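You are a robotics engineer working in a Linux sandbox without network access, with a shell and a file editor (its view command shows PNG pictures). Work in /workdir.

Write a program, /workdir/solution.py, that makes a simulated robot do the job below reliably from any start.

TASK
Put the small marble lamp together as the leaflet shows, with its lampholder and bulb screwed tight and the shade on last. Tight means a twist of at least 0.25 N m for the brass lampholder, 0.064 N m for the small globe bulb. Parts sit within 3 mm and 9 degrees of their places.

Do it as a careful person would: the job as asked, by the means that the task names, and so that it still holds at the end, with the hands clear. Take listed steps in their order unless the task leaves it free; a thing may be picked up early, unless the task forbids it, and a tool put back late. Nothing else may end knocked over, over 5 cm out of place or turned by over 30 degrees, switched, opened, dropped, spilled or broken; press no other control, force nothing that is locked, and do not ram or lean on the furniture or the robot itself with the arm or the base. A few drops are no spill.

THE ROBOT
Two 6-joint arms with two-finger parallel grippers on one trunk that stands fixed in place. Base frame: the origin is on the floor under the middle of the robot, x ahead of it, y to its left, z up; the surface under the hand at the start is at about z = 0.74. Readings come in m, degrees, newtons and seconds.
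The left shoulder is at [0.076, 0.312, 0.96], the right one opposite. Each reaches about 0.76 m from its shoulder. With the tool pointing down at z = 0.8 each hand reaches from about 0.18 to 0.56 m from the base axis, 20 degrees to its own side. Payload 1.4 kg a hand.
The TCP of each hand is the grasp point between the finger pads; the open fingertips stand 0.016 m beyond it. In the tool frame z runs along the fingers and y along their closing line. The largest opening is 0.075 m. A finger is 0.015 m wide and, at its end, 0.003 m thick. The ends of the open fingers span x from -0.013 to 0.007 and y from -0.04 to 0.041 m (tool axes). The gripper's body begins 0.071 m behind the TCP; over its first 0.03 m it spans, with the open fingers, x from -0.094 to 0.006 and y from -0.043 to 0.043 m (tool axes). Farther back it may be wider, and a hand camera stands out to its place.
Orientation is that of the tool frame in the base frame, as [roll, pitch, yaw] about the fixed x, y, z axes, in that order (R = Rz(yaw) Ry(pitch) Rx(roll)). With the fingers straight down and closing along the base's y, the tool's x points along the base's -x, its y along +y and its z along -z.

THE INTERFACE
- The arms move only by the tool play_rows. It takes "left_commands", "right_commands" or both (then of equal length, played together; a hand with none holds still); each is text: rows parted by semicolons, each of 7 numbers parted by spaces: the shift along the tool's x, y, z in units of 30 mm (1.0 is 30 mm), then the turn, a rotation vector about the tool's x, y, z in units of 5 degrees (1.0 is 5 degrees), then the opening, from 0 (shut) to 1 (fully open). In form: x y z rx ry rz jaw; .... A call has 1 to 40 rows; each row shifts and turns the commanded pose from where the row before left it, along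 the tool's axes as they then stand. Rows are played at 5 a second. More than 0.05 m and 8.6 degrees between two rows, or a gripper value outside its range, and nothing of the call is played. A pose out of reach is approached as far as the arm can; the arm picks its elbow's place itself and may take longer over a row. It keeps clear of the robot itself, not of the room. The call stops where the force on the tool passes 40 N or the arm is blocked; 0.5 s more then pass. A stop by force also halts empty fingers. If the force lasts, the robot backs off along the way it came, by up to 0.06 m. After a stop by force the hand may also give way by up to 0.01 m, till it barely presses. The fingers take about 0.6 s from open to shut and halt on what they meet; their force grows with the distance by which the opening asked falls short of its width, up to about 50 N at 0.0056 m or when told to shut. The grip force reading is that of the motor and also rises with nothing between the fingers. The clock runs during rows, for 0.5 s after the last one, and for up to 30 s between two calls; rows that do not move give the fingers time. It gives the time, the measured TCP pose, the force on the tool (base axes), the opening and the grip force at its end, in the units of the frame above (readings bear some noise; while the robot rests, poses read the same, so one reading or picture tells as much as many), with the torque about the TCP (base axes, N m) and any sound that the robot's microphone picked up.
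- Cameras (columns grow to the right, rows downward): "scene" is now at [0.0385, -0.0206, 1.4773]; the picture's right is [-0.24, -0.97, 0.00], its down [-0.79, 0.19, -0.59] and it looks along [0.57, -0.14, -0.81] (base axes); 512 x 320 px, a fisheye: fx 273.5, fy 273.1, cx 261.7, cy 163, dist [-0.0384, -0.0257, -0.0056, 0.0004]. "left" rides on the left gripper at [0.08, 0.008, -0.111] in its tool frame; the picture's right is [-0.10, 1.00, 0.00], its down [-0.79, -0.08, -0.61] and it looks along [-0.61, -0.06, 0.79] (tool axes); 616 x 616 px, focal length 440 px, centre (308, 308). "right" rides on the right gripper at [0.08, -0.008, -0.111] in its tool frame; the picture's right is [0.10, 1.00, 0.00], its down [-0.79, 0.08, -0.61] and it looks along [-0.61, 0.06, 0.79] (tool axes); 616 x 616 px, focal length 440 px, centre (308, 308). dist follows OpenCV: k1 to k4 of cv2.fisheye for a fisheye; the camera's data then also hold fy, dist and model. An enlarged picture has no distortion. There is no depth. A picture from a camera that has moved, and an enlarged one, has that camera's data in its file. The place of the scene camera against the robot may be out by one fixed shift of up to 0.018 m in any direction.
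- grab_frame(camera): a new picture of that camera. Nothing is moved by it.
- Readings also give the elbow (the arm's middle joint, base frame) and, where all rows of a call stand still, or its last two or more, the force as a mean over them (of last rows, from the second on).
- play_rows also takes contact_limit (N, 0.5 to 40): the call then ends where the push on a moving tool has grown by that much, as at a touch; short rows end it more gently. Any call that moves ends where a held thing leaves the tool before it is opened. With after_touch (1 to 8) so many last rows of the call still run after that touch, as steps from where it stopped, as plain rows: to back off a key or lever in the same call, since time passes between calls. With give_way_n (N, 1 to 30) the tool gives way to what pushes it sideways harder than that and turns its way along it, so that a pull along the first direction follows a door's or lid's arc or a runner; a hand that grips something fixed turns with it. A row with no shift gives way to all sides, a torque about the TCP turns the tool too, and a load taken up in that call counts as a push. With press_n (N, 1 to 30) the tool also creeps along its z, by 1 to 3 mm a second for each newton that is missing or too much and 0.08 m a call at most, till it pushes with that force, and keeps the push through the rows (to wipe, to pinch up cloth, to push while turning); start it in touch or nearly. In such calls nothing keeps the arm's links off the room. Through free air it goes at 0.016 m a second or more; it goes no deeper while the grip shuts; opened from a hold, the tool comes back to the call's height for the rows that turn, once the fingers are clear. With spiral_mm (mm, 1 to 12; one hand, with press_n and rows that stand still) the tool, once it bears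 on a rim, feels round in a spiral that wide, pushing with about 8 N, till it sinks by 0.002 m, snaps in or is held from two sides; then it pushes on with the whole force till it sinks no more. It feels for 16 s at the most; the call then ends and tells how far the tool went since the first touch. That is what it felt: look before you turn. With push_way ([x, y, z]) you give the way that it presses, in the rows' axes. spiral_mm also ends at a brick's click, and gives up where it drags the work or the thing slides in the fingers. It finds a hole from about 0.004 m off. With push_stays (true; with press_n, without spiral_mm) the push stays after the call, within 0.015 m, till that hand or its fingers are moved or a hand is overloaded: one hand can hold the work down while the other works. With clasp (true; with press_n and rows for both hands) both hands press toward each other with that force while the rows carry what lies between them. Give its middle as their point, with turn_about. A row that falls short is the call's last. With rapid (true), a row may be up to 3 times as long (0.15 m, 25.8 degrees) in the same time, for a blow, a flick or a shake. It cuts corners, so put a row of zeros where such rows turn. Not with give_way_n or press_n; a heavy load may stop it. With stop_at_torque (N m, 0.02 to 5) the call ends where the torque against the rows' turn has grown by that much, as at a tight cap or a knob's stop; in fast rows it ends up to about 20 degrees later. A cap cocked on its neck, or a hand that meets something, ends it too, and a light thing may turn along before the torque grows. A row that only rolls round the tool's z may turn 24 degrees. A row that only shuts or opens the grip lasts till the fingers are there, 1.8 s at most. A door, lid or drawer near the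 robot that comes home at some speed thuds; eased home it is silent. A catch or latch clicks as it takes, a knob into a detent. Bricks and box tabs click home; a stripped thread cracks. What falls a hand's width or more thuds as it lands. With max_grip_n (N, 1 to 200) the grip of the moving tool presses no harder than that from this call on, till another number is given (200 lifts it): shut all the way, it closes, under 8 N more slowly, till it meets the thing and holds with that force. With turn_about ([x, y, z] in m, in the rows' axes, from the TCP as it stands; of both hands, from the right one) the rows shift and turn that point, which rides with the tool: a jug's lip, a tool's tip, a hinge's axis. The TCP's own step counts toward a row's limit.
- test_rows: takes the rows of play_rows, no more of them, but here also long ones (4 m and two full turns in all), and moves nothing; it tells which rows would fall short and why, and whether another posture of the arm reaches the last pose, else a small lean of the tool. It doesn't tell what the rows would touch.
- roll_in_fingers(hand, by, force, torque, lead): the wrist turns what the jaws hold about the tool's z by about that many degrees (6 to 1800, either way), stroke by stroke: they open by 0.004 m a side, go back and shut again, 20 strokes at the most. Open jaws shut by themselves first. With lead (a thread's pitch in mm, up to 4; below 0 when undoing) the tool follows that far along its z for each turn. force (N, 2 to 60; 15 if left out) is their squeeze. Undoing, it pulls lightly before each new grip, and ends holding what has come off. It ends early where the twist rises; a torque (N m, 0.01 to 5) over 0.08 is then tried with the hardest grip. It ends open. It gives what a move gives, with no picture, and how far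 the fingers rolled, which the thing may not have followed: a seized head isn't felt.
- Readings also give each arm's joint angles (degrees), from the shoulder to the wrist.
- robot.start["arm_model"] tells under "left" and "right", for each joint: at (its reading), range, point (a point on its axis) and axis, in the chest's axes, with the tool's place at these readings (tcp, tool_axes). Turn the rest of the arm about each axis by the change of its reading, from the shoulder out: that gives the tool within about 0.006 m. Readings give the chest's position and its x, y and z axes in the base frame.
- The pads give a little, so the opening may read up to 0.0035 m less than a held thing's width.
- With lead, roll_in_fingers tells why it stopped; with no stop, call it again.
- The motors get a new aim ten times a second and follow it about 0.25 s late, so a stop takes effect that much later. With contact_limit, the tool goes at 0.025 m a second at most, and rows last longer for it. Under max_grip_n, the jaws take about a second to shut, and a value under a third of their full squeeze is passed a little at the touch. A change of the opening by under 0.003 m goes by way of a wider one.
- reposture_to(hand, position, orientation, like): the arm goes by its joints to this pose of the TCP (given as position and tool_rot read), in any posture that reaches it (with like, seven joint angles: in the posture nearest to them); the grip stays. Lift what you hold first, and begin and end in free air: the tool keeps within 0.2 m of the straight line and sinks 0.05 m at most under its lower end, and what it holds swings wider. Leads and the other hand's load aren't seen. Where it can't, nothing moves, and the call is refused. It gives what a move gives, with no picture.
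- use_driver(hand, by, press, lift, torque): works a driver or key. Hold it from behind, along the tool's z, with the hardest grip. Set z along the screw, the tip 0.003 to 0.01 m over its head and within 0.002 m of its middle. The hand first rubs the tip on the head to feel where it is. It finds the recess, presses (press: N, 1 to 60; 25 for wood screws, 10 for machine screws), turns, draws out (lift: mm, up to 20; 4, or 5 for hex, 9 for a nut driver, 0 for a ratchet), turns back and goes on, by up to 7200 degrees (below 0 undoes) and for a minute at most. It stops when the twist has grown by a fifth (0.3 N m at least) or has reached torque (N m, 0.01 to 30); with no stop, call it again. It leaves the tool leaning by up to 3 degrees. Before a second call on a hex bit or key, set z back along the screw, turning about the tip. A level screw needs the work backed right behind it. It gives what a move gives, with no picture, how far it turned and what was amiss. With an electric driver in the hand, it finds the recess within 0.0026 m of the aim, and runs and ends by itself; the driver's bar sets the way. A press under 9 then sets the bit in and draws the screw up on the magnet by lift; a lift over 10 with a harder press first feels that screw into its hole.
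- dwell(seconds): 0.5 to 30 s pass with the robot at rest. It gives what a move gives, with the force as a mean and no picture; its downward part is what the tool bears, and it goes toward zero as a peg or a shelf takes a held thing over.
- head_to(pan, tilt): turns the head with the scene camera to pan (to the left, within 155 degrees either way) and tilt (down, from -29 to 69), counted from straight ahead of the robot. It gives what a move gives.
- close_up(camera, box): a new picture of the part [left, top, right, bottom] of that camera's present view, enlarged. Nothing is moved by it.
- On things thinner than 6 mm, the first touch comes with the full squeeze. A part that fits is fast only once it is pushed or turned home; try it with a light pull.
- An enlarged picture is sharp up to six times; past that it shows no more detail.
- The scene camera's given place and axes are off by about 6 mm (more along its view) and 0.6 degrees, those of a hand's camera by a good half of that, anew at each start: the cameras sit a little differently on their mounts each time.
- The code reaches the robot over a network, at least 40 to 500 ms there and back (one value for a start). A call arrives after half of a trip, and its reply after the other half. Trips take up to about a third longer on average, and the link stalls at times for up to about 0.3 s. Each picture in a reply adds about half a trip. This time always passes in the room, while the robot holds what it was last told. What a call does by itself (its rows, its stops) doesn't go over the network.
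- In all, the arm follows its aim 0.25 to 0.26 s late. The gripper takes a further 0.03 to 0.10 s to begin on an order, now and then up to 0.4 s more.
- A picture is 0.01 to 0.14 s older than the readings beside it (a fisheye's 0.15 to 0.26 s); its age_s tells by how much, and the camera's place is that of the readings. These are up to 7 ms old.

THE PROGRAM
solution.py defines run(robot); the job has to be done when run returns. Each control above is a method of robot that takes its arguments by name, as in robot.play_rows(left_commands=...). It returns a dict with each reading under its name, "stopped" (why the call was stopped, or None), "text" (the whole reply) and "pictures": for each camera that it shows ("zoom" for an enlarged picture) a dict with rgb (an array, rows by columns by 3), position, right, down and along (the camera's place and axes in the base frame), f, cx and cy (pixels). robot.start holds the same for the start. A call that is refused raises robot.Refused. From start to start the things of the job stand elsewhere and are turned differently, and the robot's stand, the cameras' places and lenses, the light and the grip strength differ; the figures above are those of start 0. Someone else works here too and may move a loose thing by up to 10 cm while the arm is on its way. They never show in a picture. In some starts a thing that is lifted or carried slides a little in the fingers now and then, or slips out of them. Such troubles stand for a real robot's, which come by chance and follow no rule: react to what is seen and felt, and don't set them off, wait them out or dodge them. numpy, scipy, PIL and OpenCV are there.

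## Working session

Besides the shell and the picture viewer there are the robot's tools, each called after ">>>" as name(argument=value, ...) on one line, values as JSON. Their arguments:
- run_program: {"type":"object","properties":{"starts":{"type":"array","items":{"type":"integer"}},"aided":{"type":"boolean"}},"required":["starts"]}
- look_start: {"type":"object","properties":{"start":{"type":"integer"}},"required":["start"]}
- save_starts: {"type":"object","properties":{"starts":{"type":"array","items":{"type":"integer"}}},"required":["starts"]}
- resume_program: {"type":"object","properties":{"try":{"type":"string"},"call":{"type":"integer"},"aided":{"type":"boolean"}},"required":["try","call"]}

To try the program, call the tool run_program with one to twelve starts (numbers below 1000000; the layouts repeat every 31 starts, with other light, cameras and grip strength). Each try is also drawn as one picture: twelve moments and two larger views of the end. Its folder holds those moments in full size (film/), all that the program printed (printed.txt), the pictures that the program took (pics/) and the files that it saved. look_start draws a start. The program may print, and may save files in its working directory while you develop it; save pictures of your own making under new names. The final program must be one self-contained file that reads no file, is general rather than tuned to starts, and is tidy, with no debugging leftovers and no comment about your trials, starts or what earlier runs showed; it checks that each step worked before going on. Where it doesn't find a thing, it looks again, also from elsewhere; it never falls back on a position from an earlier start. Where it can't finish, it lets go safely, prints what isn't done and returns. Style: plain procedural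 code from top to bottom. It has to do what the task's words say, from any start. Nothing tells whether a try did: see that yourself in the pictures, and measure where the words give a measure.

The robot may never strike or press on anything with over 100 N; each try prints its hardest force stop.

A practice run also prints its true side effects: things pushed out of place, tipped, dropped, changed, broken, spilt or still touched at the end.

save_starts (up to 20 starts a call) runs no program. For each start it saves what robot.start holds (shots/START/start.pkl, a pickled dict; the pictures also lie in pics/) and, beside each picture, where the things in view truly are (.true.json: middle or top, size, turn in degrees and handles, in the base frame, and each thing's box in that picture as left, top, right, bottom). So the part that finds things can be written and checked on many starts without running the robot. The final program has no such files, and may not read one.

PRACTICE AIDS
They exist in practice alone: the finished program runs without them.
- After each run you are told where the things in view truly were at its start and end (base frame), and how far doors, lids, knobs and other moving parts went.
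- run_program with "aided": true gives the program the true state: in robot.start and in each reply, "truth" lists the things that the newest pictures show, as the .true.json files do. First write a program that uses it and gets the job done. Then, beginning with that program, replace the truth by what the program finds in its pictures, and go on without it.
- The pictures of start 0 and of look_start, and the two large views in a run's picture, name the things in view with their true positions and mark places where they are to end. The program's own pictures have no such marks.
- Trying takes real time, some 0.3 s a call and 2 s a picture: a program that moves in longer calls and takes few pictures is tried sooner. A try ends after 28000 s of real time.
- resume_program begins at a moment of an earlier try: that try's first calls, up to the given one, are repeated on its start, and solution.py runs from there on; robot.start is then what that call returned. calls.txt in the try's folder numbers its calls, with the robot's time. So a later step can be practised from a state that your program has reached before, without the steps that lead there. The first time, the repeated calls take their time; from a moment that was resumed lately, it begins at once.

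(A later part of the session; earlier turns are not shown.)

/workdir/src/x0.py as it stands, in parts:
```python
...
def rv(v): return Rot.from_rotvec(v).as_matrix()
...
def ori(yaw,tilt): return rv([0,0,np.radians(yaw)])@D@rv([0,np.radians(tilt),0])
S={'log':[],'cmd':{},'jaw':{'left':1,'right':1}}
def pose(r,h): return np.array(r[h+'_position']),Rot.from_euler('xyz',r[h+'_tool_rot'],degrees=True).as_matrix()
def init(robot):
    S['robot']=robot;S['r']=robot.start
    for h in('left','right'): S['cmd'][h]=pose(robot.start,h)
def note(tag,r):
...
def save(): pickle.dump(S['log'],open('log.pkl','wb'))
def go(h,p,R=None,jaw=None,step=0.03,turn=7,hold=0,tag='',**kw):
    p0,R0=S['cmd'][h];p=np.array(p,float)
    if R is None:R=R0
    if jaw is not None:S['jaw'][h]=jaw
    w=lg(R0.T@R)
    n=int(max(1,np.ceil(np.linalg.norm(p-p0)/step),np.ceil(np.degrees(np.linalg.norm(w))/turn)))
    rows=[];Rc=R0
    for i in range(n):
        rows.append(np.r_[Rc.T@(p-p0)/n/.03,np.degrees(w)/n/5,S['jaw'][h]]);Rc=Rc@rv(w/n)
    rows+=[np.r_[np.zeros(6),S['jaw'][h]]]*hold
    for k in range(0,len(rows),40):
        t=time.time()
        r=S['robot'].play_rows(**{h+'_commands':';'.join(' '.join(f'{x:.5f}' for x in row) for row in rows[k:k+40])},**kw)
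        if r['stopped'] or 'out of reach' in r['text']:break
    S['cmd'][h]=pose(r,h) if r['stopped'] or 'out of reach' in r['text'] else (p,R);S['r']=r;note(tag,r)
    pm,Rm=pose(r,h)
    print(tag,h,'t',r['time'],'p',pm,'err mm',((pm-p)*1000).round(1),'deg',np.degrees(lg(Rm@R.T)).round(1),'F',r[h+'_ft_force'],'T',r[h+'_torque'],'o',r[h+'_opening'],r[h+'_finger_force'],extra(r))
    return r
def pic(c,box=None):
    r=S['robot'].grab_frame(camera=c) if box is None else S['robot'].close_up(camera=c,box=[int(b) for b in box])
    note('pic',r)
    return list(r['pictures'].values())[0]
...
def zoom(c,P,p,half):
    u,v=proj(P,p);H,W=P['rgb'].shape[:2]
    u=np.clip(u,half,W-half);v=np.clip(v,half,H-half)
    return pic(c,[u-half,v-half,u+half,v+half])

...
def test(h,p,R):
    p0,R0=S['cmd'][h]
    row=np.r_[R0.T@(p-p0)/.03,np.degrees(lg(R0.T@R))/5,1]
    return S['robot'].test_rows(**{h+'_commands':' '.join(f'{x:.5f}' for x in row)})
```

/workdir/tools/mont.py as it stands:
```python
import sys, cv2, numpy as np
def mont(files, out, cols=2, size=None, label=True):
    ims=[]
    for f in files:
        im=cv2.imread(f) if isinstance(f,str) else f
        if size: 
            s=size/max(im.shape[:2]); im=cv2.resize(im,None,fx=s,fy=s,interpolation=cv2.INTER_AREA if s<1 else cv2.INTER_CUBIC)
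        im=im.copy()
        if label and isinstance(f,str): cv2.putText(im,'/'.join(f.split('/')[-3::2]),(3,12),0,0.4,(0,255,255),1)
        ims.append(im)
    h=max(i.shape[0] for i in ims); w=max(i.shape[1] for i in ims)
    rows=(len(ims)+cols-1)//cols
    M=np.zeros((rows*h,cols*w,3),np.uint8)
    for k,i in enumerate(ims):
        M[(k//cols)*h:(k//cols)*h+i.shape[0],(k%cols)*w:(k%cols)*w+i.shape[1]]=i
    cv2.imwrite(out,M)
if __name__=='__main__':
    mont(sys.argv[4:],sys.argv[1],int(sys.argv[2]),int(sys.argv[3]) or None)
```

>>> run_program(starts=[0], aided=true)

```text
start 0: the program ran to its end; ended at 47 s after 40 calls; force stops 0; side effects: none; picture: runs/006_start0/film.png
truly, at the start (base frame, m): tall marble taper middle [0.612, 0.143, 0.77], turned 130.0 degrees; brass band middle [0.54, 0.315, 0.757], turned -90.0 degrees; brass band middle [0.54, 0.245, 0.757], turned -90.0 degrees; brass band middle [0.54, 0.175, 0.757], turned -90.0 degrees; green marble block middle [0.685, 0.233, 0.747], turned 110.0 degrees; green marble block middle [0.332, 0.318, 0.747], turned -158.0 degrees; flared marble block middle [0.301, -0.144, 0.765], turned -124.0 degrees; small linen lampshade middle [0.532, -0.312, 0.785], turned -80.0 degrees; brass lampholder middle [0.552, -0.157, 0.759], turned 78.0 degrees; small globe bulb middle [0.351, -0.49, 0.772], turned 176.0 degrees
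truly, at the end (base frame, m): tall marble taper middle [0.612, 0.143, 0.77], turned 130.0 degrees; brass band middle [0.54, 0.315, 0.757], turned -90.0 degrees; brass band middle [0.54, 0.245, 0.757], turned -90.0 degrees; brass band middle [0.54, 0.175, 0.757], turned -90.0 degrees; green marble block middle [0.685, 0.233, 0.747], turned 110.0 degrees; green marble block middle [0.332, 0.318, 0.747], turned -158.0 degrees; flared marble block middle [0.301, -0.144, 0.765], turned -124.0 degrees; small linen lampshade middle [0.532, -0.312, 0.785], turned -80.0 degrees; brass lampholder middle [0.552, -0.157, 0.759], turned 78.0 degrees; leaflet middle [0.785, -0.159, 0.873], turned -90.0 degrees; marble lamp foot middle [0.455, -0.03, 0.835], turned -90.0 degrees
.8] T [-0.04, 0.06, 0.0] o 0.0751 0.1 
 right t 19.5 p [ 0.2871 -0.1667  0.9671] err mm [-1.  -0.4 -2.9] deg [-0.2  0.4 -0.1] F [-0.8, 0.4, -2.3] T [0.02, -0.03, -0.02] o 0.0751 0.1 
 right t 21.4 p [ 0.3845 -0.0813  0.9691] err mm [-1.  -2.6 -0.9] deg [-0.3  0.1 -0.1] F [-2.8, -3.6, -2.2] T [0.01, -0.01, 0.0] o 0.0751 0.0 
foot right t 22.6 p [ 0.3879 -0.0788  0.9169] err mm [ 2.4 -0.1  2. ] deg [-0.1 -0.2 -0. ] F [-0.5, -0.9, 1.6] T [-0.07, 0.06, 0.02] o 0.0751 0.0 
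 right t 24.7 p [ 0.3873 -0.0797  0.9676] err mm [ 1.8 -1.  -2.4] deg [-0.2  0.1 -0.1] F [0.7, 0.4, -1.0] T [0.04, -0.04, -0.03] o 0.0751 0.0 
 right t 26.8 p [ 0.5054 -0.1739  0.9695] err mm [-0.4 -0.1 -0.5] deg [ 0.   0.3 -0. ] F [-5.1, -0.6, -1.0] T [-0.01, -0.04, -0.04] o 0.0751 0.0 
holder right t 28.8 p [ 0.5073 -0.1723  0.7927] err mm [ 1.5  1.5 -0.7] deg [ 0.1  0.  -0. ] F [-0.6, 0.0, 1.4] T [-0.04, 0.05, -0.03] o 0.0751 0.0 
 right t 31.7 p [ 0.5055 -0.1731  0.9681] err mm [-0.3  0.7 -1.9] deg [-0.   0.2 -0.1] F [-0.8, -0.4, -1.3] T [-0.03, -0.1, 0.01] o 0.0751 0.0 
 right t 33.7 p [ 0.5296 -0.1624  0.9646] err mm [-2.  -1.8 -5.4] deg [-0.   0.6 -0.1] F [-0.1, -1.0, 0.0] T [0.0, 0.0, 0.05] o 0.0751 0.1 
holder right t 35.5 p [ 0.5321 -0.1625  0.8382] err mm [ 0.5 -1.9  1.9] deg [ 0.2 -0.3 -0.1] F [2.6, 0.4, -0.2] T [-0.03, 0.01, -0.05] o 0.0751 0.1 
 right t 38.3 p [ 0.5351 -0.1603  0.9717] err mm [3.5 0.3 1.7] deg [ 0.5 -1.4 -0. ] F [-1.2, 0.2, 2.2] T [0.0, -0.08, 0.02] o 0.0751 0.0 right hand out of reach, approached as far as the arm can: row 5 (row 5: joint 4 at its end (1 is at the shoulder); short by 0.005 m and 0.0 degrees)
 right t 40.3 p [ 0.5003 -0.3148  0.963 ] err mm [-3.9 -2.8 -7. ] deg [-0.6  1.3 -0.3] F [7.1, 0.2, 2.0] T [-0.05, 0.02, -0.03] o 0.0751 0.0 
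shade right t 41.3 p [ 0.4994 -0.3134  0.9375] err mm [-4.8 -1.4 -5.1] deg [-0.6  1.3 -0.2] F [7.4, 0.8, 1.5] T [-0.01, 0.03, 0.04] o 0.0751 0.0 
 right t 43.2 p [ 0.4996 -0.3132  0.9645] err mm [-4.6 -1.2 -5.5] deg [-0.6  1.  -0.2] F [-6.5, -0.4, -2.4] T [-0.01, -0.04, 0.0] o 0.0751 0.1 
 right t 44.2 p [ 0.5111 -0.312   0.9644] err mm [-28.4   0.   -5.6] deg [-0.6 -2.7 -0.2] F [6.4, -0.7, 2.5] T [0.0, 0.05, 0.04] o 0.0751 0.1 right hand out of reach, approached as far as the arm can: row 1 (row 1: joint 4 at its end (1 is at the shoulder); short by 0.007 m and 1.0 degrees)
shade right t 45.8 p [ 0.5404 -0.3118  0.8704] err mm [0.9 0.2 0.9] deg [-0.1  0.2  0.2] F [-6.6, -0.3, -0.8] T [0.04, 0.02, 0.01] o 0.0751 0.1
```

```bash
cd /workdir; D=$(ls -d runs/* | tail -1); head -4 $D/printed.txt | cut -c1-900; F=($(ls $D/pics/*zoom.png)); python3 tools/mont.py v/a.png 3 512 ${F[@]:1}
```

```text
 left t 3.4 p [0.1509 0.5487 0.972 ] err mm [ 0.9 -1.3  2. ] deg [-0.2  0.4 -0.2] F [0.0, -1.3, -0.4] T [-0.01, 0.07, 0.02] o 0.075 0.0 
0.26320910453796387 {'stopped': None, 'text': 'every row is in reach', 'every row is in reach': '', 'pictures': {}}
0.27183961868286133 {'stopped': None, 'text': "right hand would fall short: row 1 (row 1: the arm would meet the robot's body; short by 0.031 m and 6.0 degrees; no clear posture reaches the last pose from here; it does with the tool turned by [-16.0, 21.0, -14.0] degrees about the base axes)", 'right hand would fall short': "row 1 (row 1: the arm would meet the robot's body; short by 0.031 m and 6.0 degrees; no clear posture reaches the last pose from here; it does with the tool turned by [-16.0, 21.0, -14.0] degrees about the base axes)", 'pictures': {}}
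0.285473108291626 {'stopped': None, 'text': 'right hand would fall short: row 1 (row 1: joint 4 at its end (1 is at the shoulder); short by 0.182 m and 4.0 degrees; no clear posture reaches the last pose from here)', 'right hand would fall short': 'row 1 (row 1: joint 4 at its end (1 is at the shoulder); short by 0.182 m and 4.0 degrees; no clear posture reaches the last pose from here)', 'pictures': {}}
```

View /workdir/v/a.png

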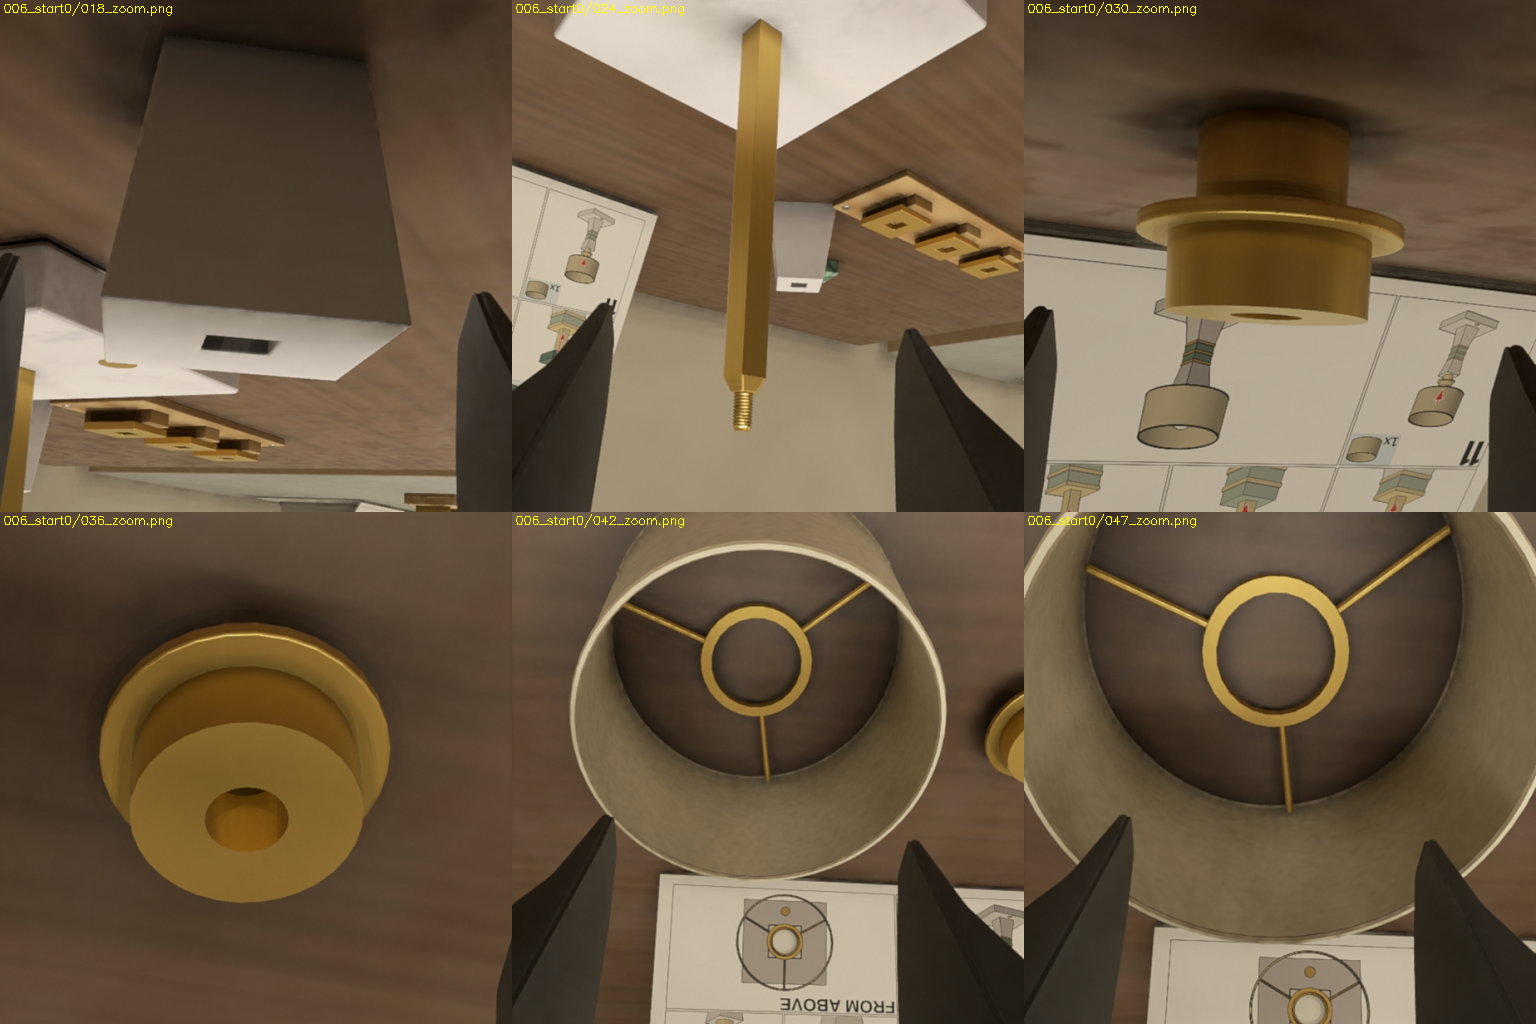

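```bash
cd /workdir; cat > src/10_base.py <<'EOF'
"""Put the small marble lamp together with two soft arms, guided by model fits in the cameras' pictures.

Poses are 4 x 4 matrices in metres. A twist is [shift, rotation vector] about a given point.
The origin of a part is the middle of its underside.
"""
import cv2
import numpy as np
from scipy.spatial import ConvexHull
from scipy.spatial.transform import Rotation

MM = 0.001
DEG = np.pi / 180
TABLE = 0.74
UP = np.array([0.0, 0.0, 1.0])
HANDS = ("left", "right")
SIDE = {"left": 1, "right": -1}
OTHER = {"left": "right", "right": "left"}


# ---------------------------------------------------------------- poses

def rot(vector):
    return cv2.Rodrigues(np.asarray(vector, float))[0]


def rotvec(R):
    return Rotation.from_matrix(R).as_rotvec()


def pose(p=(0, 0, 0), R=np.eye(3)):
    T = np.eye(4)
    T[:3, :3], T[:3, 3] = R, p
    return T


def upright(p, yaw=0.0):
    return pose(p, rot(UP * yaw))


def inv(T):
    return pose(-T[:3, :3].T @ T[:3, 3], T[:3, :3].T)


def apply(T, points):
    return np.asarray(points, float) @ T[:3, :3].T + T[:3, 3]


def raised(T, height):
    return pose(UP * height) @ T


def twisted(T, twist, about):
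    R = rot(twist[3:])
    return pose(about + twist[:3] - R @ about, R) @ T


def twist_between(A, B, about):
    """The twist that takes pose A to pose B."""
    D = B @ inv(A)
    return np.r_[apply(D, about) - about, rotvec(D[:3, :3])]


def yaw_of(T):
    return np.arctan2(-T[0, 1], T[1, 1])


def lean_of(T):
    return np.arccos(np.clip(T[2, 2], -1, 1))


def wrap(angle, period=2 * np.pi):
    return (angle + period / 2) % period - period / 2


def unit(v):
    return v / (np.linalg.norm(v, axis=-1, keepdims=True) + 1e-12)


def tool_axes(yaw, slant):
    """Fingers closing level, pointing toward the heading yaw, slanted away from straight down."""
    return rot(UP * yaw) @ np.diag([-1.0, 1.0, -1.0]) @ rot([0, -slant, 0])

EOF
cat > src/20_shapes.py <<'EOF'

# ---------------------------------------------------------------- shapes

def solid(points_mm, seen=True, hides=True):
    """A convex piece: its face planes, and its edges with the normals of the two faces at each."""
    points = np.asarray(points_mm, float) * MM
    hull = ConvexHull(points)
    normals = hull.equations[:, :3]
    edges = [[*points[np.delete(hull.simplices[i], k)], normals[i], normals[j]]
             for i, around in enumerate(hull.neighbors) for k, j in enumerate(around)
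             if seen and i < j and normals[i] @ normals[j] < 0.99999]
    middle = (points.min(0) + points.max(0)) / 2
    return {"points": points, "planes": np.unique(hull.equations.round(7), axis=0), "hides": hides,
            "edges": np.array(edges).reshape(-1, 4, 3), "middle": middle,
            "radius": np.linalg.norm(points - middle, axis=1).max()}


def square(*levels, **kind):
    """A piece of square section from (width, height) levels."""
    return solid([(a * w / 2, b * w / 2, z) for w, z in levels for a in (-1, 1) for b in (-1, 1)], **kind)


def turned(*levels, **kind):
    """A round piece from (diameter, height) levels."""
    angles = np.arange(32) * np.pi / 16
    return solid([(d / 2 * np.cos(a), d / 2 * np.sin(a), z) for d, z in levels for a in angles], **kind)


def box(xs, ys, zs, **kind):
    return solid([(x, y, z) for x in xs for y in ys for z in zs], **kind)


def mark(section, width, z):
    """The outline of a hole or ring on a level face."""
    return section((width, z), (width - 0.1, z + 0.01), hides=False)


def block(below, above, height):
    return [square((below, 0), (above, height)), mark(square, 13, height)]


def shade_shape():
    wall = [solid([(r * np.cos(a), r * np.sin(a), z) for a in (k * np.pi / 8 - 0.02, (k + 1) * np.pi / 8 + 0.02)
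                   for r in (72, 74.5) for z in (0, 89)], seen=False) for k in range(16)]
    return wall + [turned((150, 0), (150, 90), hides=False), mark(turned, 58, 3), mark(turned, 46, 3)]


SHAPES = {
    "foot": [square((130, 0), (130, 20)), square((12, 20), (12, 169), (8, 176)), turned((7.5, 176), (7.5, 191))],
    "taper": block(52, 34, 60),
    "band": block(38, 38, 5),
    "green": block(36, 36, 14),
    "flared": block(34, 50, 50),
    "holder": [turned((32, 0), (32, 19)), turned((56, 19), (56, 22)), turned((42, 22), (42, 38)),
               mark(turned, 15, 38)],
    "bulb": [turned((14, 2), (14, 15)),
             turned((17, 15), *[(40 * np.cos(a * DEG), 44 + 20 * np.sin(a * DEG)) for a in range(-24, 89, 14)])],
    "shade": shade_shape(),
}

EOF
cat > src/30_vision.py <<'EOF'

# ---------------------------------------------------------------- fitting shapes to pictures

def make_view(picture, correction):
    rgb = np.asarray(picture["rgb"], np.float32)
    axes = Rotation.from_matrix(np.array([picture["right"], picture["down"], picture["along"]]).T).as_matrix()
    mix = np.array([[0.33, 0.34, 0.33], [1.0, -1.0, 0.0], [0.5, 0.5, -1.0]], np.float32)
    read = pose(picture["position"], axes)
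    return {"rgb": rgb, "read": read, "T": correction @ read, "f": picture["f"],
            "c": np.array([picture["cx"], picture["cy"]]) - 0.5,
            "tone": cv2.GaussianBlur(rgb @ mix.T, (0, 0), 0.8), "level": cv2.blur(rgb.mean(2), (21, 21)) + 25}


def project(view, points):
    local = apply(inv(view["T"]), points)
    return view["c"] + view["f"] * local[..., :2] / np.maximum(local[..., 2:], 1e-3)


def sample(image, pixels):
    pixels = pixels.astype(np.float32)
    return cv2.remap(image, pixels[..., 0], pixels[..., 1], cv2.INTER_LINEAR, borderMode=cv2.BORDER_REPLICATE)


def in_picture(view, pixels, border=3):
    return ((pixels > border) & (pixels < np.array(view["rgb"].shape[1::-1]) - border)).all(-1)


def hidden(eye, points, bodies):
    """Which of the points lie behind a piece of one of the bodies."""
    out = np.zeros(len(points), bool)
    for body in bodies:
        back = inv(body["T"])
        start = apply(back, points)
        way = apply(back, eye) - start
        along = unit(way)
        for piece in body["shape"]:
            if not piece["hides"]:
                continue
            off = piece["middle"] - start
            near = np.flatnonzero(~out & ((off ** 2).sum(1) - (off * along).sum(1) ** 2 < piece["radius"] ** 2))
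            if not len(near):
                continue
            height = start[near] @ piece["planes"][:, :3].T + piece["planes"][:, 3] + 0.15 * MM
            rate = way[near] @ piece["planes"][:, :3].T + 1e-12
            cut = -height / rate
            out[near] = np.where(rate < 0, cut, 0).max(1).clip(0) < np.where(rate > 0, cut, 1).min(1).clip(None, 1)
    return out


def outline(view, body, bodies, spacing=5.0):
    """Points on the body's visible edges, about spacing pixels apart, and the edges' directions."""
    edges = np.concatenate([piece["edges"] for piece in body["shape"]])
    eye = view["T"][:3, 3]
    sight = unit(apply(inv(body["T"]), eye) - edges[:, 0])
    first, second = (sight * edges[:, 2]).sum(1), (sight * edges[:, 3]).sum(1)
    crease = ((edges[:, 2] * edges[:, 3]).sum(1) < 0.8) & (np.minimum(first, second) > 0.05)
    edges = edges[(first * second < 0) | crease]
    a, b = apply(body["T"], edges[:, 0]), apply(body["T"], edges[:, 1])
    length = np.linalg.norm(project(view, a) - project(view, b), axis=1).clip(1e-6, 3000)
    ends = np.cumsum(length)
    marks = np.arange(spacing / 2, length.sum(), spacing)
    k = np.searchsorted(ends, marks).clip(0, len(ends) - 1)
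    points = b[k] + (a[k] - b[k]) * ((ends[k] - marks) / length[k])[:, None]
    keep = in_picture(view, project(view, points))
    keep[keep] = ~hidden(eye, points[keep], [body] + [other for other in bodies if other is not body])
    return points[keep], unit(b - a)[k][keep]


def edge_pixels(view, points, ways):
    pixels = project(view, points)
    along = unit(project(view, points + ways * 1e-4) - pixels)
    return pixels, along, along[:, ::-1] * [1, -1]


def edge_offsets(view, pixels, along, across, reach):
    """For each model edge point: how far off the likeliest picture edge lies, and how clear it is (0 to 1)."""
    steps = np.arange(-int(2 * reach) - 3, int(2 * reach) + 4)
    line = pixels[:, None] + steps[None, :, None] * across[:, None]
    strips = [sample(view["tone"], line + s * along[:, None]) for s in (-2, 0, 2)]
    mean = sum(strips) / 3
    slope = np.linalg.norm(mean[:, 2:] - mean[:, :-2], axis=2) / 2
    askew = np.linalg.norm(strips[2] - strips[0], axis=2)[:, 2:-2] / 4
    before, here, after = slope[:, :-2], slope[:, 1:-1], slope[:, 2:]
    strength = here / sample(view["level"], line[:, 2:-2])
    clear = strength ** 2 / (strength ** 2 + 0.03 ** 2) * (here >= before) * (here > after) * (askew < 0.5 * here)
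    best = (clear * strength ** 0.3 * np.exp(-0.5 * (steps[2:-2] / reach) ** 2)).argmax(1)
    at = np.arange(len(pixels)), best
    fine = 0.5 * (after[at] - before[at]) / np.maximum(2 * here[at] - before[at] - after[at], 1e-6)
    return steps[2:-2][best] + fine.clip(-0.5, 0.5), clear[at]


def edge_field(tone, level, blur):
    """Edge strength as a two-channel picture: cosine and sine of twice the edge's angle."""
    gx, gy = (cv2.Sobel(tone, cv2.CV_32F, *order) / (8 * level[..., None]) for order in ((1, 0), (0, 1)))
    xx, yy, xy = (gx * gx).sum(2), (gy * gy).sum(2), (gx * gy).sum(2)
    scale = cv2.dilate(xx + yy, np.ones((5, 5), np.uint8)) + 0.03 ** 2
    return cv2.GaussianBlur(np.dstack([(xx - yy) / scale, 2 * xy / scale]), (0, 0), blur)


def best_shift(view, points, ways, reach):
    """The shift in the picture, up to reach pixels, that lays the model's edges best on the picture's."""
    reach = int(min(reach, 200) / 2) + 1
    if "field" not in view:
        view["field"] = np.pad(edge_field(view["tone"], view["level"], 2.0)[::2, ::2], ((102, 102), (102, 102), (0, 0)))
    pixels, _, across = edge_pixels(view, points, ways)
    score = np.zeros((2 * reach + 1, 2 * reach + 1), np.float32)
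    for (u, v), (nx, ny) in zip(np.round(pixels / 2).astype(int) + 102, across.tolist()):
        window = view["field"][v - reach:v + reach + 1, u - reach:u + reach + 1]
        score += window[..., 0] * (nx * nx - ny * ny) + window[..., 1] * (2 * nx * ny)
    far = np.linspace(-1, 1, 2 * reach + 1) ** 2
    score *= 1 - 0.12 * (far[:, None] + far)
    v, u = np.unravel_index(score.argmax(), score.shape)
    return score[v, u] / (len(points) + 5), 2.0 * np.array([u - reach, v - reach])


def firmness(shift, turn, axes=np.eye(3)):
    """Information matrix of a twist known to within these spreads (mm, degrees) along the given axes."""
    spread = np.r_[np.broadcast_to(shift, 3) * MM, np.broadcast_to(turn, 3) * DEG]
    both = np.kron(np.eye(2), axes)
    return both @ np.diag(spread ** -2.0) @ both.T


def support(view, body, bodies):
    """The share of the body's visible outline that the picture bears out, and the number of points on it."""
    points, ways = outline(view, body, bodies)
    if len(points) < 5:
        return 0.0, 0
    slack = max(1.3, 0.5 * MM * view["f"] / np.linalg.norm(points.mean(0) - view["T"][:3, 3]))
    offset, clear = edge_offsets(view, *edge_pixels(view, points, ways), slack)
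    return float(np.mean(np.minimum(2 * clear, 1) * (np.abs(offset) < slack))), len(points)


def adjust(views, bodies, screens, ties, about, reaches=(6, 4, 3, 2, 1.5)):
    """Move cameras and bodies till the bodies' edges lie on the pictures' edges.

    Each tie (thing, anchor, start, information) lets a camera or body move, and draws it toward its
    start pose, which rides with the anchor if there is one. Screens only hide what lies behind them.
    Returns the covariance of the tied things' twists.
    """
    slot = {id(tie[0]): slice(6 * k, 6 * k + 6) for k, tie in enumerate(ties)}
    size = 6 * len(ties)
    prior = np.zeros((size, size))
    for thing, anchor, _, information in ties:
        rows = np.eye(size)[slot[id(thing)]] - (0 if anchor is None else np.eye(size)[slot[id(anchor)]])
        prior += rows.T @ information @ rows
    for reach in reaches:
        rows, offsets, weights, slacks = [np.zeros((0, size))], [[]], [[]], [[]]
        for view in views:
            for body in bodies:
                points, ways = outline(view, body, bodies + screens)
                if not len(points):
                    continue
                pixels, along, across = edge_pixels(view, points, ways)
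                local = apply(inv(view["T"]), points)
                scale = view["f"] / local[:, 2]
                slack = np.maximum(1, 0.25 * MM * scale)
                offset, clear = edge_offsets(view, pixels, along, across, max(reach, 1.5 * slack.mean()))
                push = np.c_[across, -(across * local[:, :2]).sum(1) / local[:, 2]] @ view["T"][:3, :3].T
                push = np.c_[push, np.cross(points - about, push)] * scale[:, None]
                row = np.zeros((len(points), size))
                for thing, sign in ((body, 1), (view, -1)):
                    if id(thing) in slot:
                        row[:, slot[id(thing)]] = sign * push
                rows.append(row)
                offsets.append(offset)
                weights.append(clear / (1.5 * slack) ** 2)
                slacks.append(slack)
        J, offset, weight, slack = (np.concatenate(part) for part in (rows, offsets, weights, slacks))
        moved = np.concatenate([twist_between(start, thing["T"], about) for thing, _, start, _ in ties])
        step = np.zeros(size)
        for width in (1.0, 0.7, 0.5, 0.4, 0.4):
            w = weight / (1 + ((offset - J @ step) / (width * np.maximum(reach, 2 * slack))) ** 2) ** 2
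            normal = prior + (J.T * w) @ J
            step = np.linalg.solve(normal, J.T @ (w * offset) - prior @ moved)
        for thing, _, _, _ in ties:
            thing["T"] = twisted(thing["T"], step[slot[id(thing)]], about)
    return np.linalg.inv(normal)


def swing_camera(view, bodies, screens, angle):
    """Coarsely turn the camera, by up to this angle, so that the bodies show where the picture has them."""
    start, tries = view["T"], []
    for roll in np.arange(-int(angle / (2 * DEG)), int(angle / (2 * DEG)) + 1) * 2 * DEG:
        view["T"] = start @ upright([0, 0, 0], roll)
        points, ways = (np.concatenate(part) for part in zip(*[outline(view, b, bodies + screens, 8) for b in bodies]))
        if len(points):
            score, shift = best_shift(view, points, ways, angle * view["f"])
            tries.append((score * (1 - 0.1 * (roll / angle) ** 2), view["T"], project(view, points).mean(0), shift))
    view["T"] = start
    if tries:
        _, T, middle, shift = max(tries, key=lambda entry: entry[0])
        was, now = (unit(np.r_[pixel - view["c"], view["f"]]) for pixel in (middle, middle + shift))
        view["T"] = T @ pose(R=rot(np.cross(now, was)))

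EOF
cat > tools/off.py <<'EOF'
import json,glob,pickle,sys,os
import numpy as np, cv2
np.set_printoptions(precision=4,suppress=True,linewidth=200)
for _f in sorted(glob.glob('/workdir/src/[1-8]*.py')): exec(compile(open(_f).read(),_f,'exec'))
from mont import mont
def loadpic(path):
    path=path.replace('.png','')
    P=json.load(open(path+'.json'));P['rgb']=cv2.imread(path+'.png')[...,::-1]
    return P
KIND={'tall marble taper':'taper','brass band':'band','green marble block':'green','flared marble block':'flared','small linen lampshade':'shade','brass lampholder':'holder','small globe bulb':'bulb','marble lamp foot':'foot'}
def truth_bodies(things):
    out={}
    for t in things:
        if t['name'] in KIND:
            k=KIND[t['name']]
            out[(k,tuple(t['centre']))]={'kind':k,'shape':SHAPES[k],'T':upright([*t['centre'][:2],t['foot_top_z'][0]],t['yaw']*DEG)}
    return list(out.values())
def draw(view,bodies,screens=[],scale=1,col=(0,0,255),im=None):
    if im is None:
        im=np.ascontiguousarray(view['rgb'][...,::-1]).astype(np.uint8)
        if scale!=1: im=cv2.resize(im,None,fx=scale,fy=scale,interpolation=cv2.INTER_CUBIC)
    for b in bodies:
        p,_=outline(view,b,bodies+screens,4)
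        for u,v in (project(view,p)+.5)*scale-.5: cv2.circle(im,(int(round(u*16)),int(round(v*16))),12,col,-1,cv2.LINE_AA,4)
    return im
EOF
cat > tools/t1.py <<'EOF'
from off import *
import time
L=pickle.load(open('/workdir/runs/005_start0/log.pkl','rb'))
W=truth_bodies([t for _,r,_ in L for t in r.get('truth',[])])
ims=[]
for f,k,p in (('005_start0/pics/024','green',[.33,.32]),('005_start0/pics/030','band',[.54,.245]),('005_start0/pics/042','taper',0),('005_start0/pics/048','bulb',0),('006_start0/pics/018','flared',0),('006_start0/pics/024','foot',0),('006_start0/pics/030','holder',0),('006_start0/pics/042','shade',0),('005_start0/pics/013','foot',0)):
    v=make_view(loadpic(f'/workdir/runs/{f}_zoom'),np.eye(4))
    b=min([b for b in W if b['kind']==k],key=lambda b:np.linalg.norm(b['T'][:2,3]-p))
    T0=v['T'];t=time.time()
    swing_camera(v,[b],[],7*DEG);t1=time.time()
    adjust([v],[b],[],[(v,None,T0,firmness(15,4))],T0[:3,3],(14,10,8,6,4,3,2,1.5))
    tw=twist_between(T0,v['T'],T0[:3,3])
    print(k,tw[:3]*1000,tw[3:]/DEG,support(v,b,[]),t1-t,time.time()-t1)
    ims.append(draw(v,[b]))
mont(ims,'/workdir/v/a.png',3)
EOF
cd tools; python3 t1.py
```

```text
green [-0.9889 11.1991  4.2363] [ 3.2443 -0.7589 -4.6117] (0.9781553149223328, 412) 0.14189386367797852 0.025589704513549805
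band [-3.9993 11.2274 -0.217 ] [ 2.5431 -1.9614 -3.9537] (0.9566633701324463, 335) 0.10717535018920898 0.02029252052307129
taper [8.542  9.498  8.5247] [ 3.243  -0.1189 -3.7991] (0.7207315564155579, 464) 0.09802484512329102 0.024443387985229492
bulb [ 5.7719 -5.4233 22.4155] [6.1199 1.7847 0.2792] (0.8564447164535522, 214) 0.06538796424865723 0.02056407928466797
flared [0.3355 0.8701 0.7611] [ 2.2273 -0.2946  0.643 ] (0.8025020956993103, 389) 0.0802011489868164 0.02872610092163086
foot [-1.6611 -1.9342 -0.5966] [1.7829 0.0074 1.0809] (0.8279905915260315, 464) 0.06687664985656738 0.031581878662109375
holder [-2.928   4.9824  3.6147] [ 1.6366 -0.2208 -1.2785] (0.8819369673728943, 453) 0.08321619033813477 0.03316354751586914
shade [ 2.0063 -3.5403  3.647 ] [ 2.6202  0.0061 -1.1831] (0.7644063234329224, 487) 0.0747690200805664 0.04079079627990723
foot [-2.8519 -6.9914  3.6102] [0.1537 0.0034 0.5128] (0.9448841214179993, 369) 0.10930728912353516 0.021724224090576172
```

View /workdir/v/a.png

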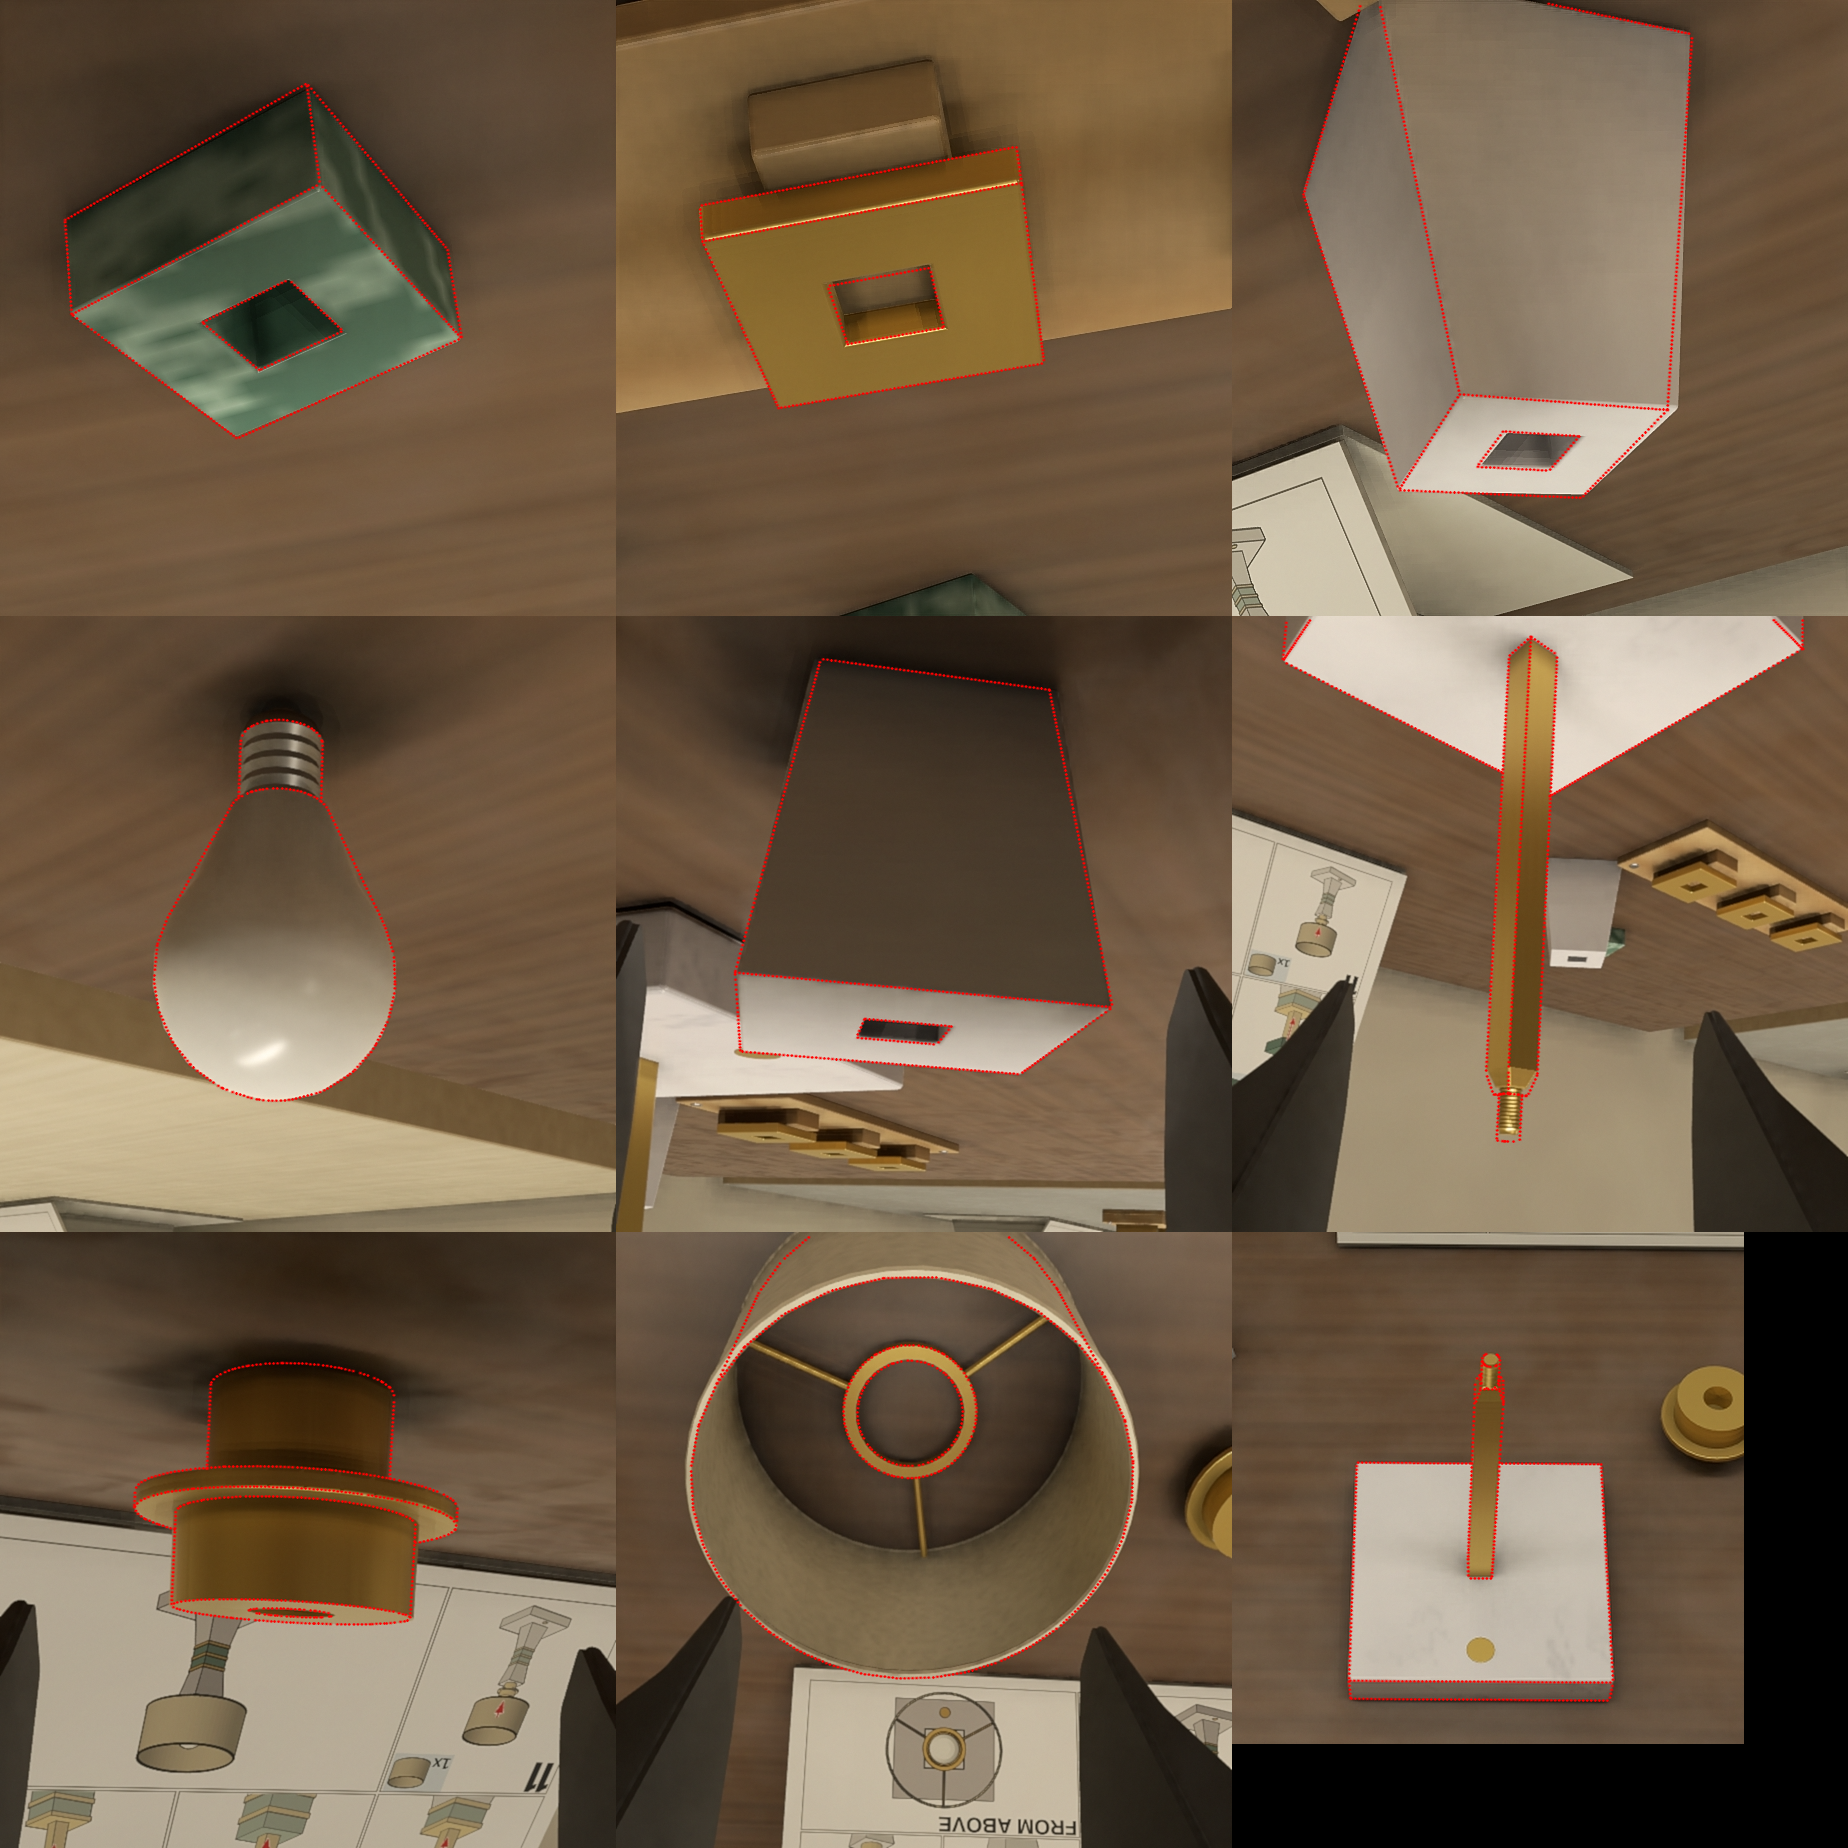

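```bash
cd /workdir; cat > src/40_arm.py <<'EOF'

# ---------------------------------------------------------------- the arm's geometry

JOINT_LOW = np.array([-148, -88, 2, -88, -88, -118]) * DEG
JOINT_HIGH = np.array([148, 118, 175, 88, 88, 118]) * DEG


def joints_for(hand, T):
    """Joint angles for tool poses, the points (base, shoulder, elbow, wrist, hand's root) and the joints' axes."""
    p, x, z = T[..., :3, 3], T[..., :3, 0], T[..., :3, 2]
    base = np.array([0.06, 0.3 * SIDE[hand], 0.96]) + 0 * p
    root = p - 0.044 * x - 0.1663 * z
    out = unit((root - base) * [1, 1, 0])
    side = np.cross(UP, out)
    swing = (z * side).sum(-1)
    link = unit(z - swing[..., None] * side)
    wrist, shoulder = root - 0.074 * link, base + 0.02 * out
    ahead, above = ((wrist - shoulder) * out).sum(-1), (wrist - shoulder)[..., 2]
    span, upper, fore = np.hypot(ahead, above), 0.264, np.hypot(0.245, 0.06)
    lift = np.arctan2(ahead, above) - np.arccos(np.clip((upper ** 2 + span ** 2 - fore ** 2) / (2 * upper * span), -1, 1))
    bend = np.arccos(np.clip((span ** 2 - upper ** 2 - fore ** 2) / (2 * upper * fore), -1, 1)) + np.arctan2(0.06, 0.245)
    pitch = wrap(np.arctan2((link * out).sum(-1), link[..., 2]) - lift - bend)
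    hinge = np.cross(link, side)
    roll = np.arctan2((np.cross(-hinge, x) * z).sum(-1), -(hinge * x).sum(-1))
    elbow = shoulder + upper * (np.sin(lift)[..., None] * out + np.cos(lift)[..., None] * UP)
    angles = np.stack([np.arctan2(out[..., 1], out[..., 0]), lift, bend, pitch, np.arcsin(swing.clip(-1, 1)), roll], -1)
    return angles, np.stack([base, shoulder, elbow, wrist, root, root], -2), np.stack([UP + 0 * p, side, side, side, hinge, z], -2)


def joint_room(hand, T):
    """How far the nearest joint is from its end, or the elbow from being stretched out."""
    angles = joints_for(hand, T)[0]
    return np.minimum(np.minimum(angles - JOINT_LOW, JOINT_HIGH - angles).min(-1), (angles[..., 2] - 24 * DEG) / 2)

EOF
cat > tools/t2.py <<'EOF'
from off import *
L=pickle.load(open('/workdir/runs/005_start0/log.pkl','rb'))
for _,r,_ in L[::9]:
  for h in HANDS:
    T=pose(r[h+'_position'],Rotation.from_euler('xyz',r[h+'_tool_rot'],degrees=True).as_matrix())
    print(h,(joints_for(h,T)[0]/DEG).round(1),r[h+'_joint angles'],(joints_for(h,T)[1][2]-r[h+'_elbow']).round(3))
EOF
cd tools; python3 t2.py | tail -8; cd ..
(cat src/10_base.py src/40_arm.py; sed 's/def pose(/def rpose(/; s/pose(r,h)/rpose(r,h)/g; s/=pose(robot/=rpose(robot/; s/rrpose/rpose/g' src/x0.py) > src/x1.py
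cat src/x1.py > solution.py; cat >> solution.py <<'EOF'
def run(robot):
    init(robot)
    robot.head_to(pan=0,tilt=60)
    park={'left':([.15,.55,.97],ori(40,-10)),'right':([.15,-.55,.97],ori(-40,-10))}
    for h in HANDS:
        go(h,[.3,.35*SIDE[h],.98],ori(0,-10));go(h,*park[h])
    P=pic('scene')
    for b in([70,60,230,220],[180,60,340,220],[290,60,450,220]): pic('scene',b)
    foot=np.array([t for t in robot.start['truth'] if 'foot' in t['name']][0]['centre'])
    zoom('scene',P,foot,42)
    rng=np.random.default_rng(1)
    for h in HANDS:
        go(h,[.33,.3*SIDE[h],.98],ori(0,-10))
        n=0
        while n<26:
            yaw=-SIDE[h]*rng.uniform(-10,100);R=ori(yaw,-rng.uniform(5,50))@rv([rng.normal()*.1,0,0])
            aim=np.array([*foot[:2],.80])+rng.normal(size=3)*[.03,.03,.01]
            p=aim-R[:,2]*rng.uniform(.08,.28)
            if joint_room(h,pose(p,R))<6*DEG or p[2]<.875 or (p[2]<.96 and np.linalg.norm(p[:2]-foot[:2])<.085):continue
            top=np.array([*p[:2],max(p[2],.975)])
            if joint_room(h,pose(top,R))<3*DEG or 'every' not in test(h,top,R)['text']:continue
            go(h,top,R);go(h,p,R);pic(h)
            if n%5==0:
                for sg in(1,-1):
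                    go(h,p+sg*np.array([.008,.008,.008]),R@rv(sg*np.array([.06,.06,.06])));go(h,p,R);pic(h)
            go(h,top,R);n+=1
        go(h,[.33,.3*SIDE[h],.98],ori(0,-10));go(h,*park[h])
    save()
    print('\n'*3000)
EOF
sed -i "s/    print('\\\\n'\*3000)//" solution.py; sed -i "s/^    print(tag,h,/    if tag or extra(r):print(tag,h,/" solution.py src/x1.py
```

```text
left [ 68.2  -1.  106.5  65.9  -4.4  27.8] [-68.2, -1.0, 0.0, 106.5, 65.8, 85.6, -27.8] [0.001 0.    0.   ]
right [-28.5   4.9 102.4  72.3  -0.6 -28.5] [-28.4, 4.8, 0.0, 102.5, 72.3, 90.6, -28.4] [0.    0.002 0.002]
Traceback (most recent call last):
  File "/workdir/tools/t2.py", line 5, in <module>
    T=pose(r[h+'_position'],Rotation.from_euler('xyz',r[h+'_tool_rot'],degrees=True).as_matrix())
           ~^^^^^^^^^^^^^^^
KeyError: 'left_position'
```

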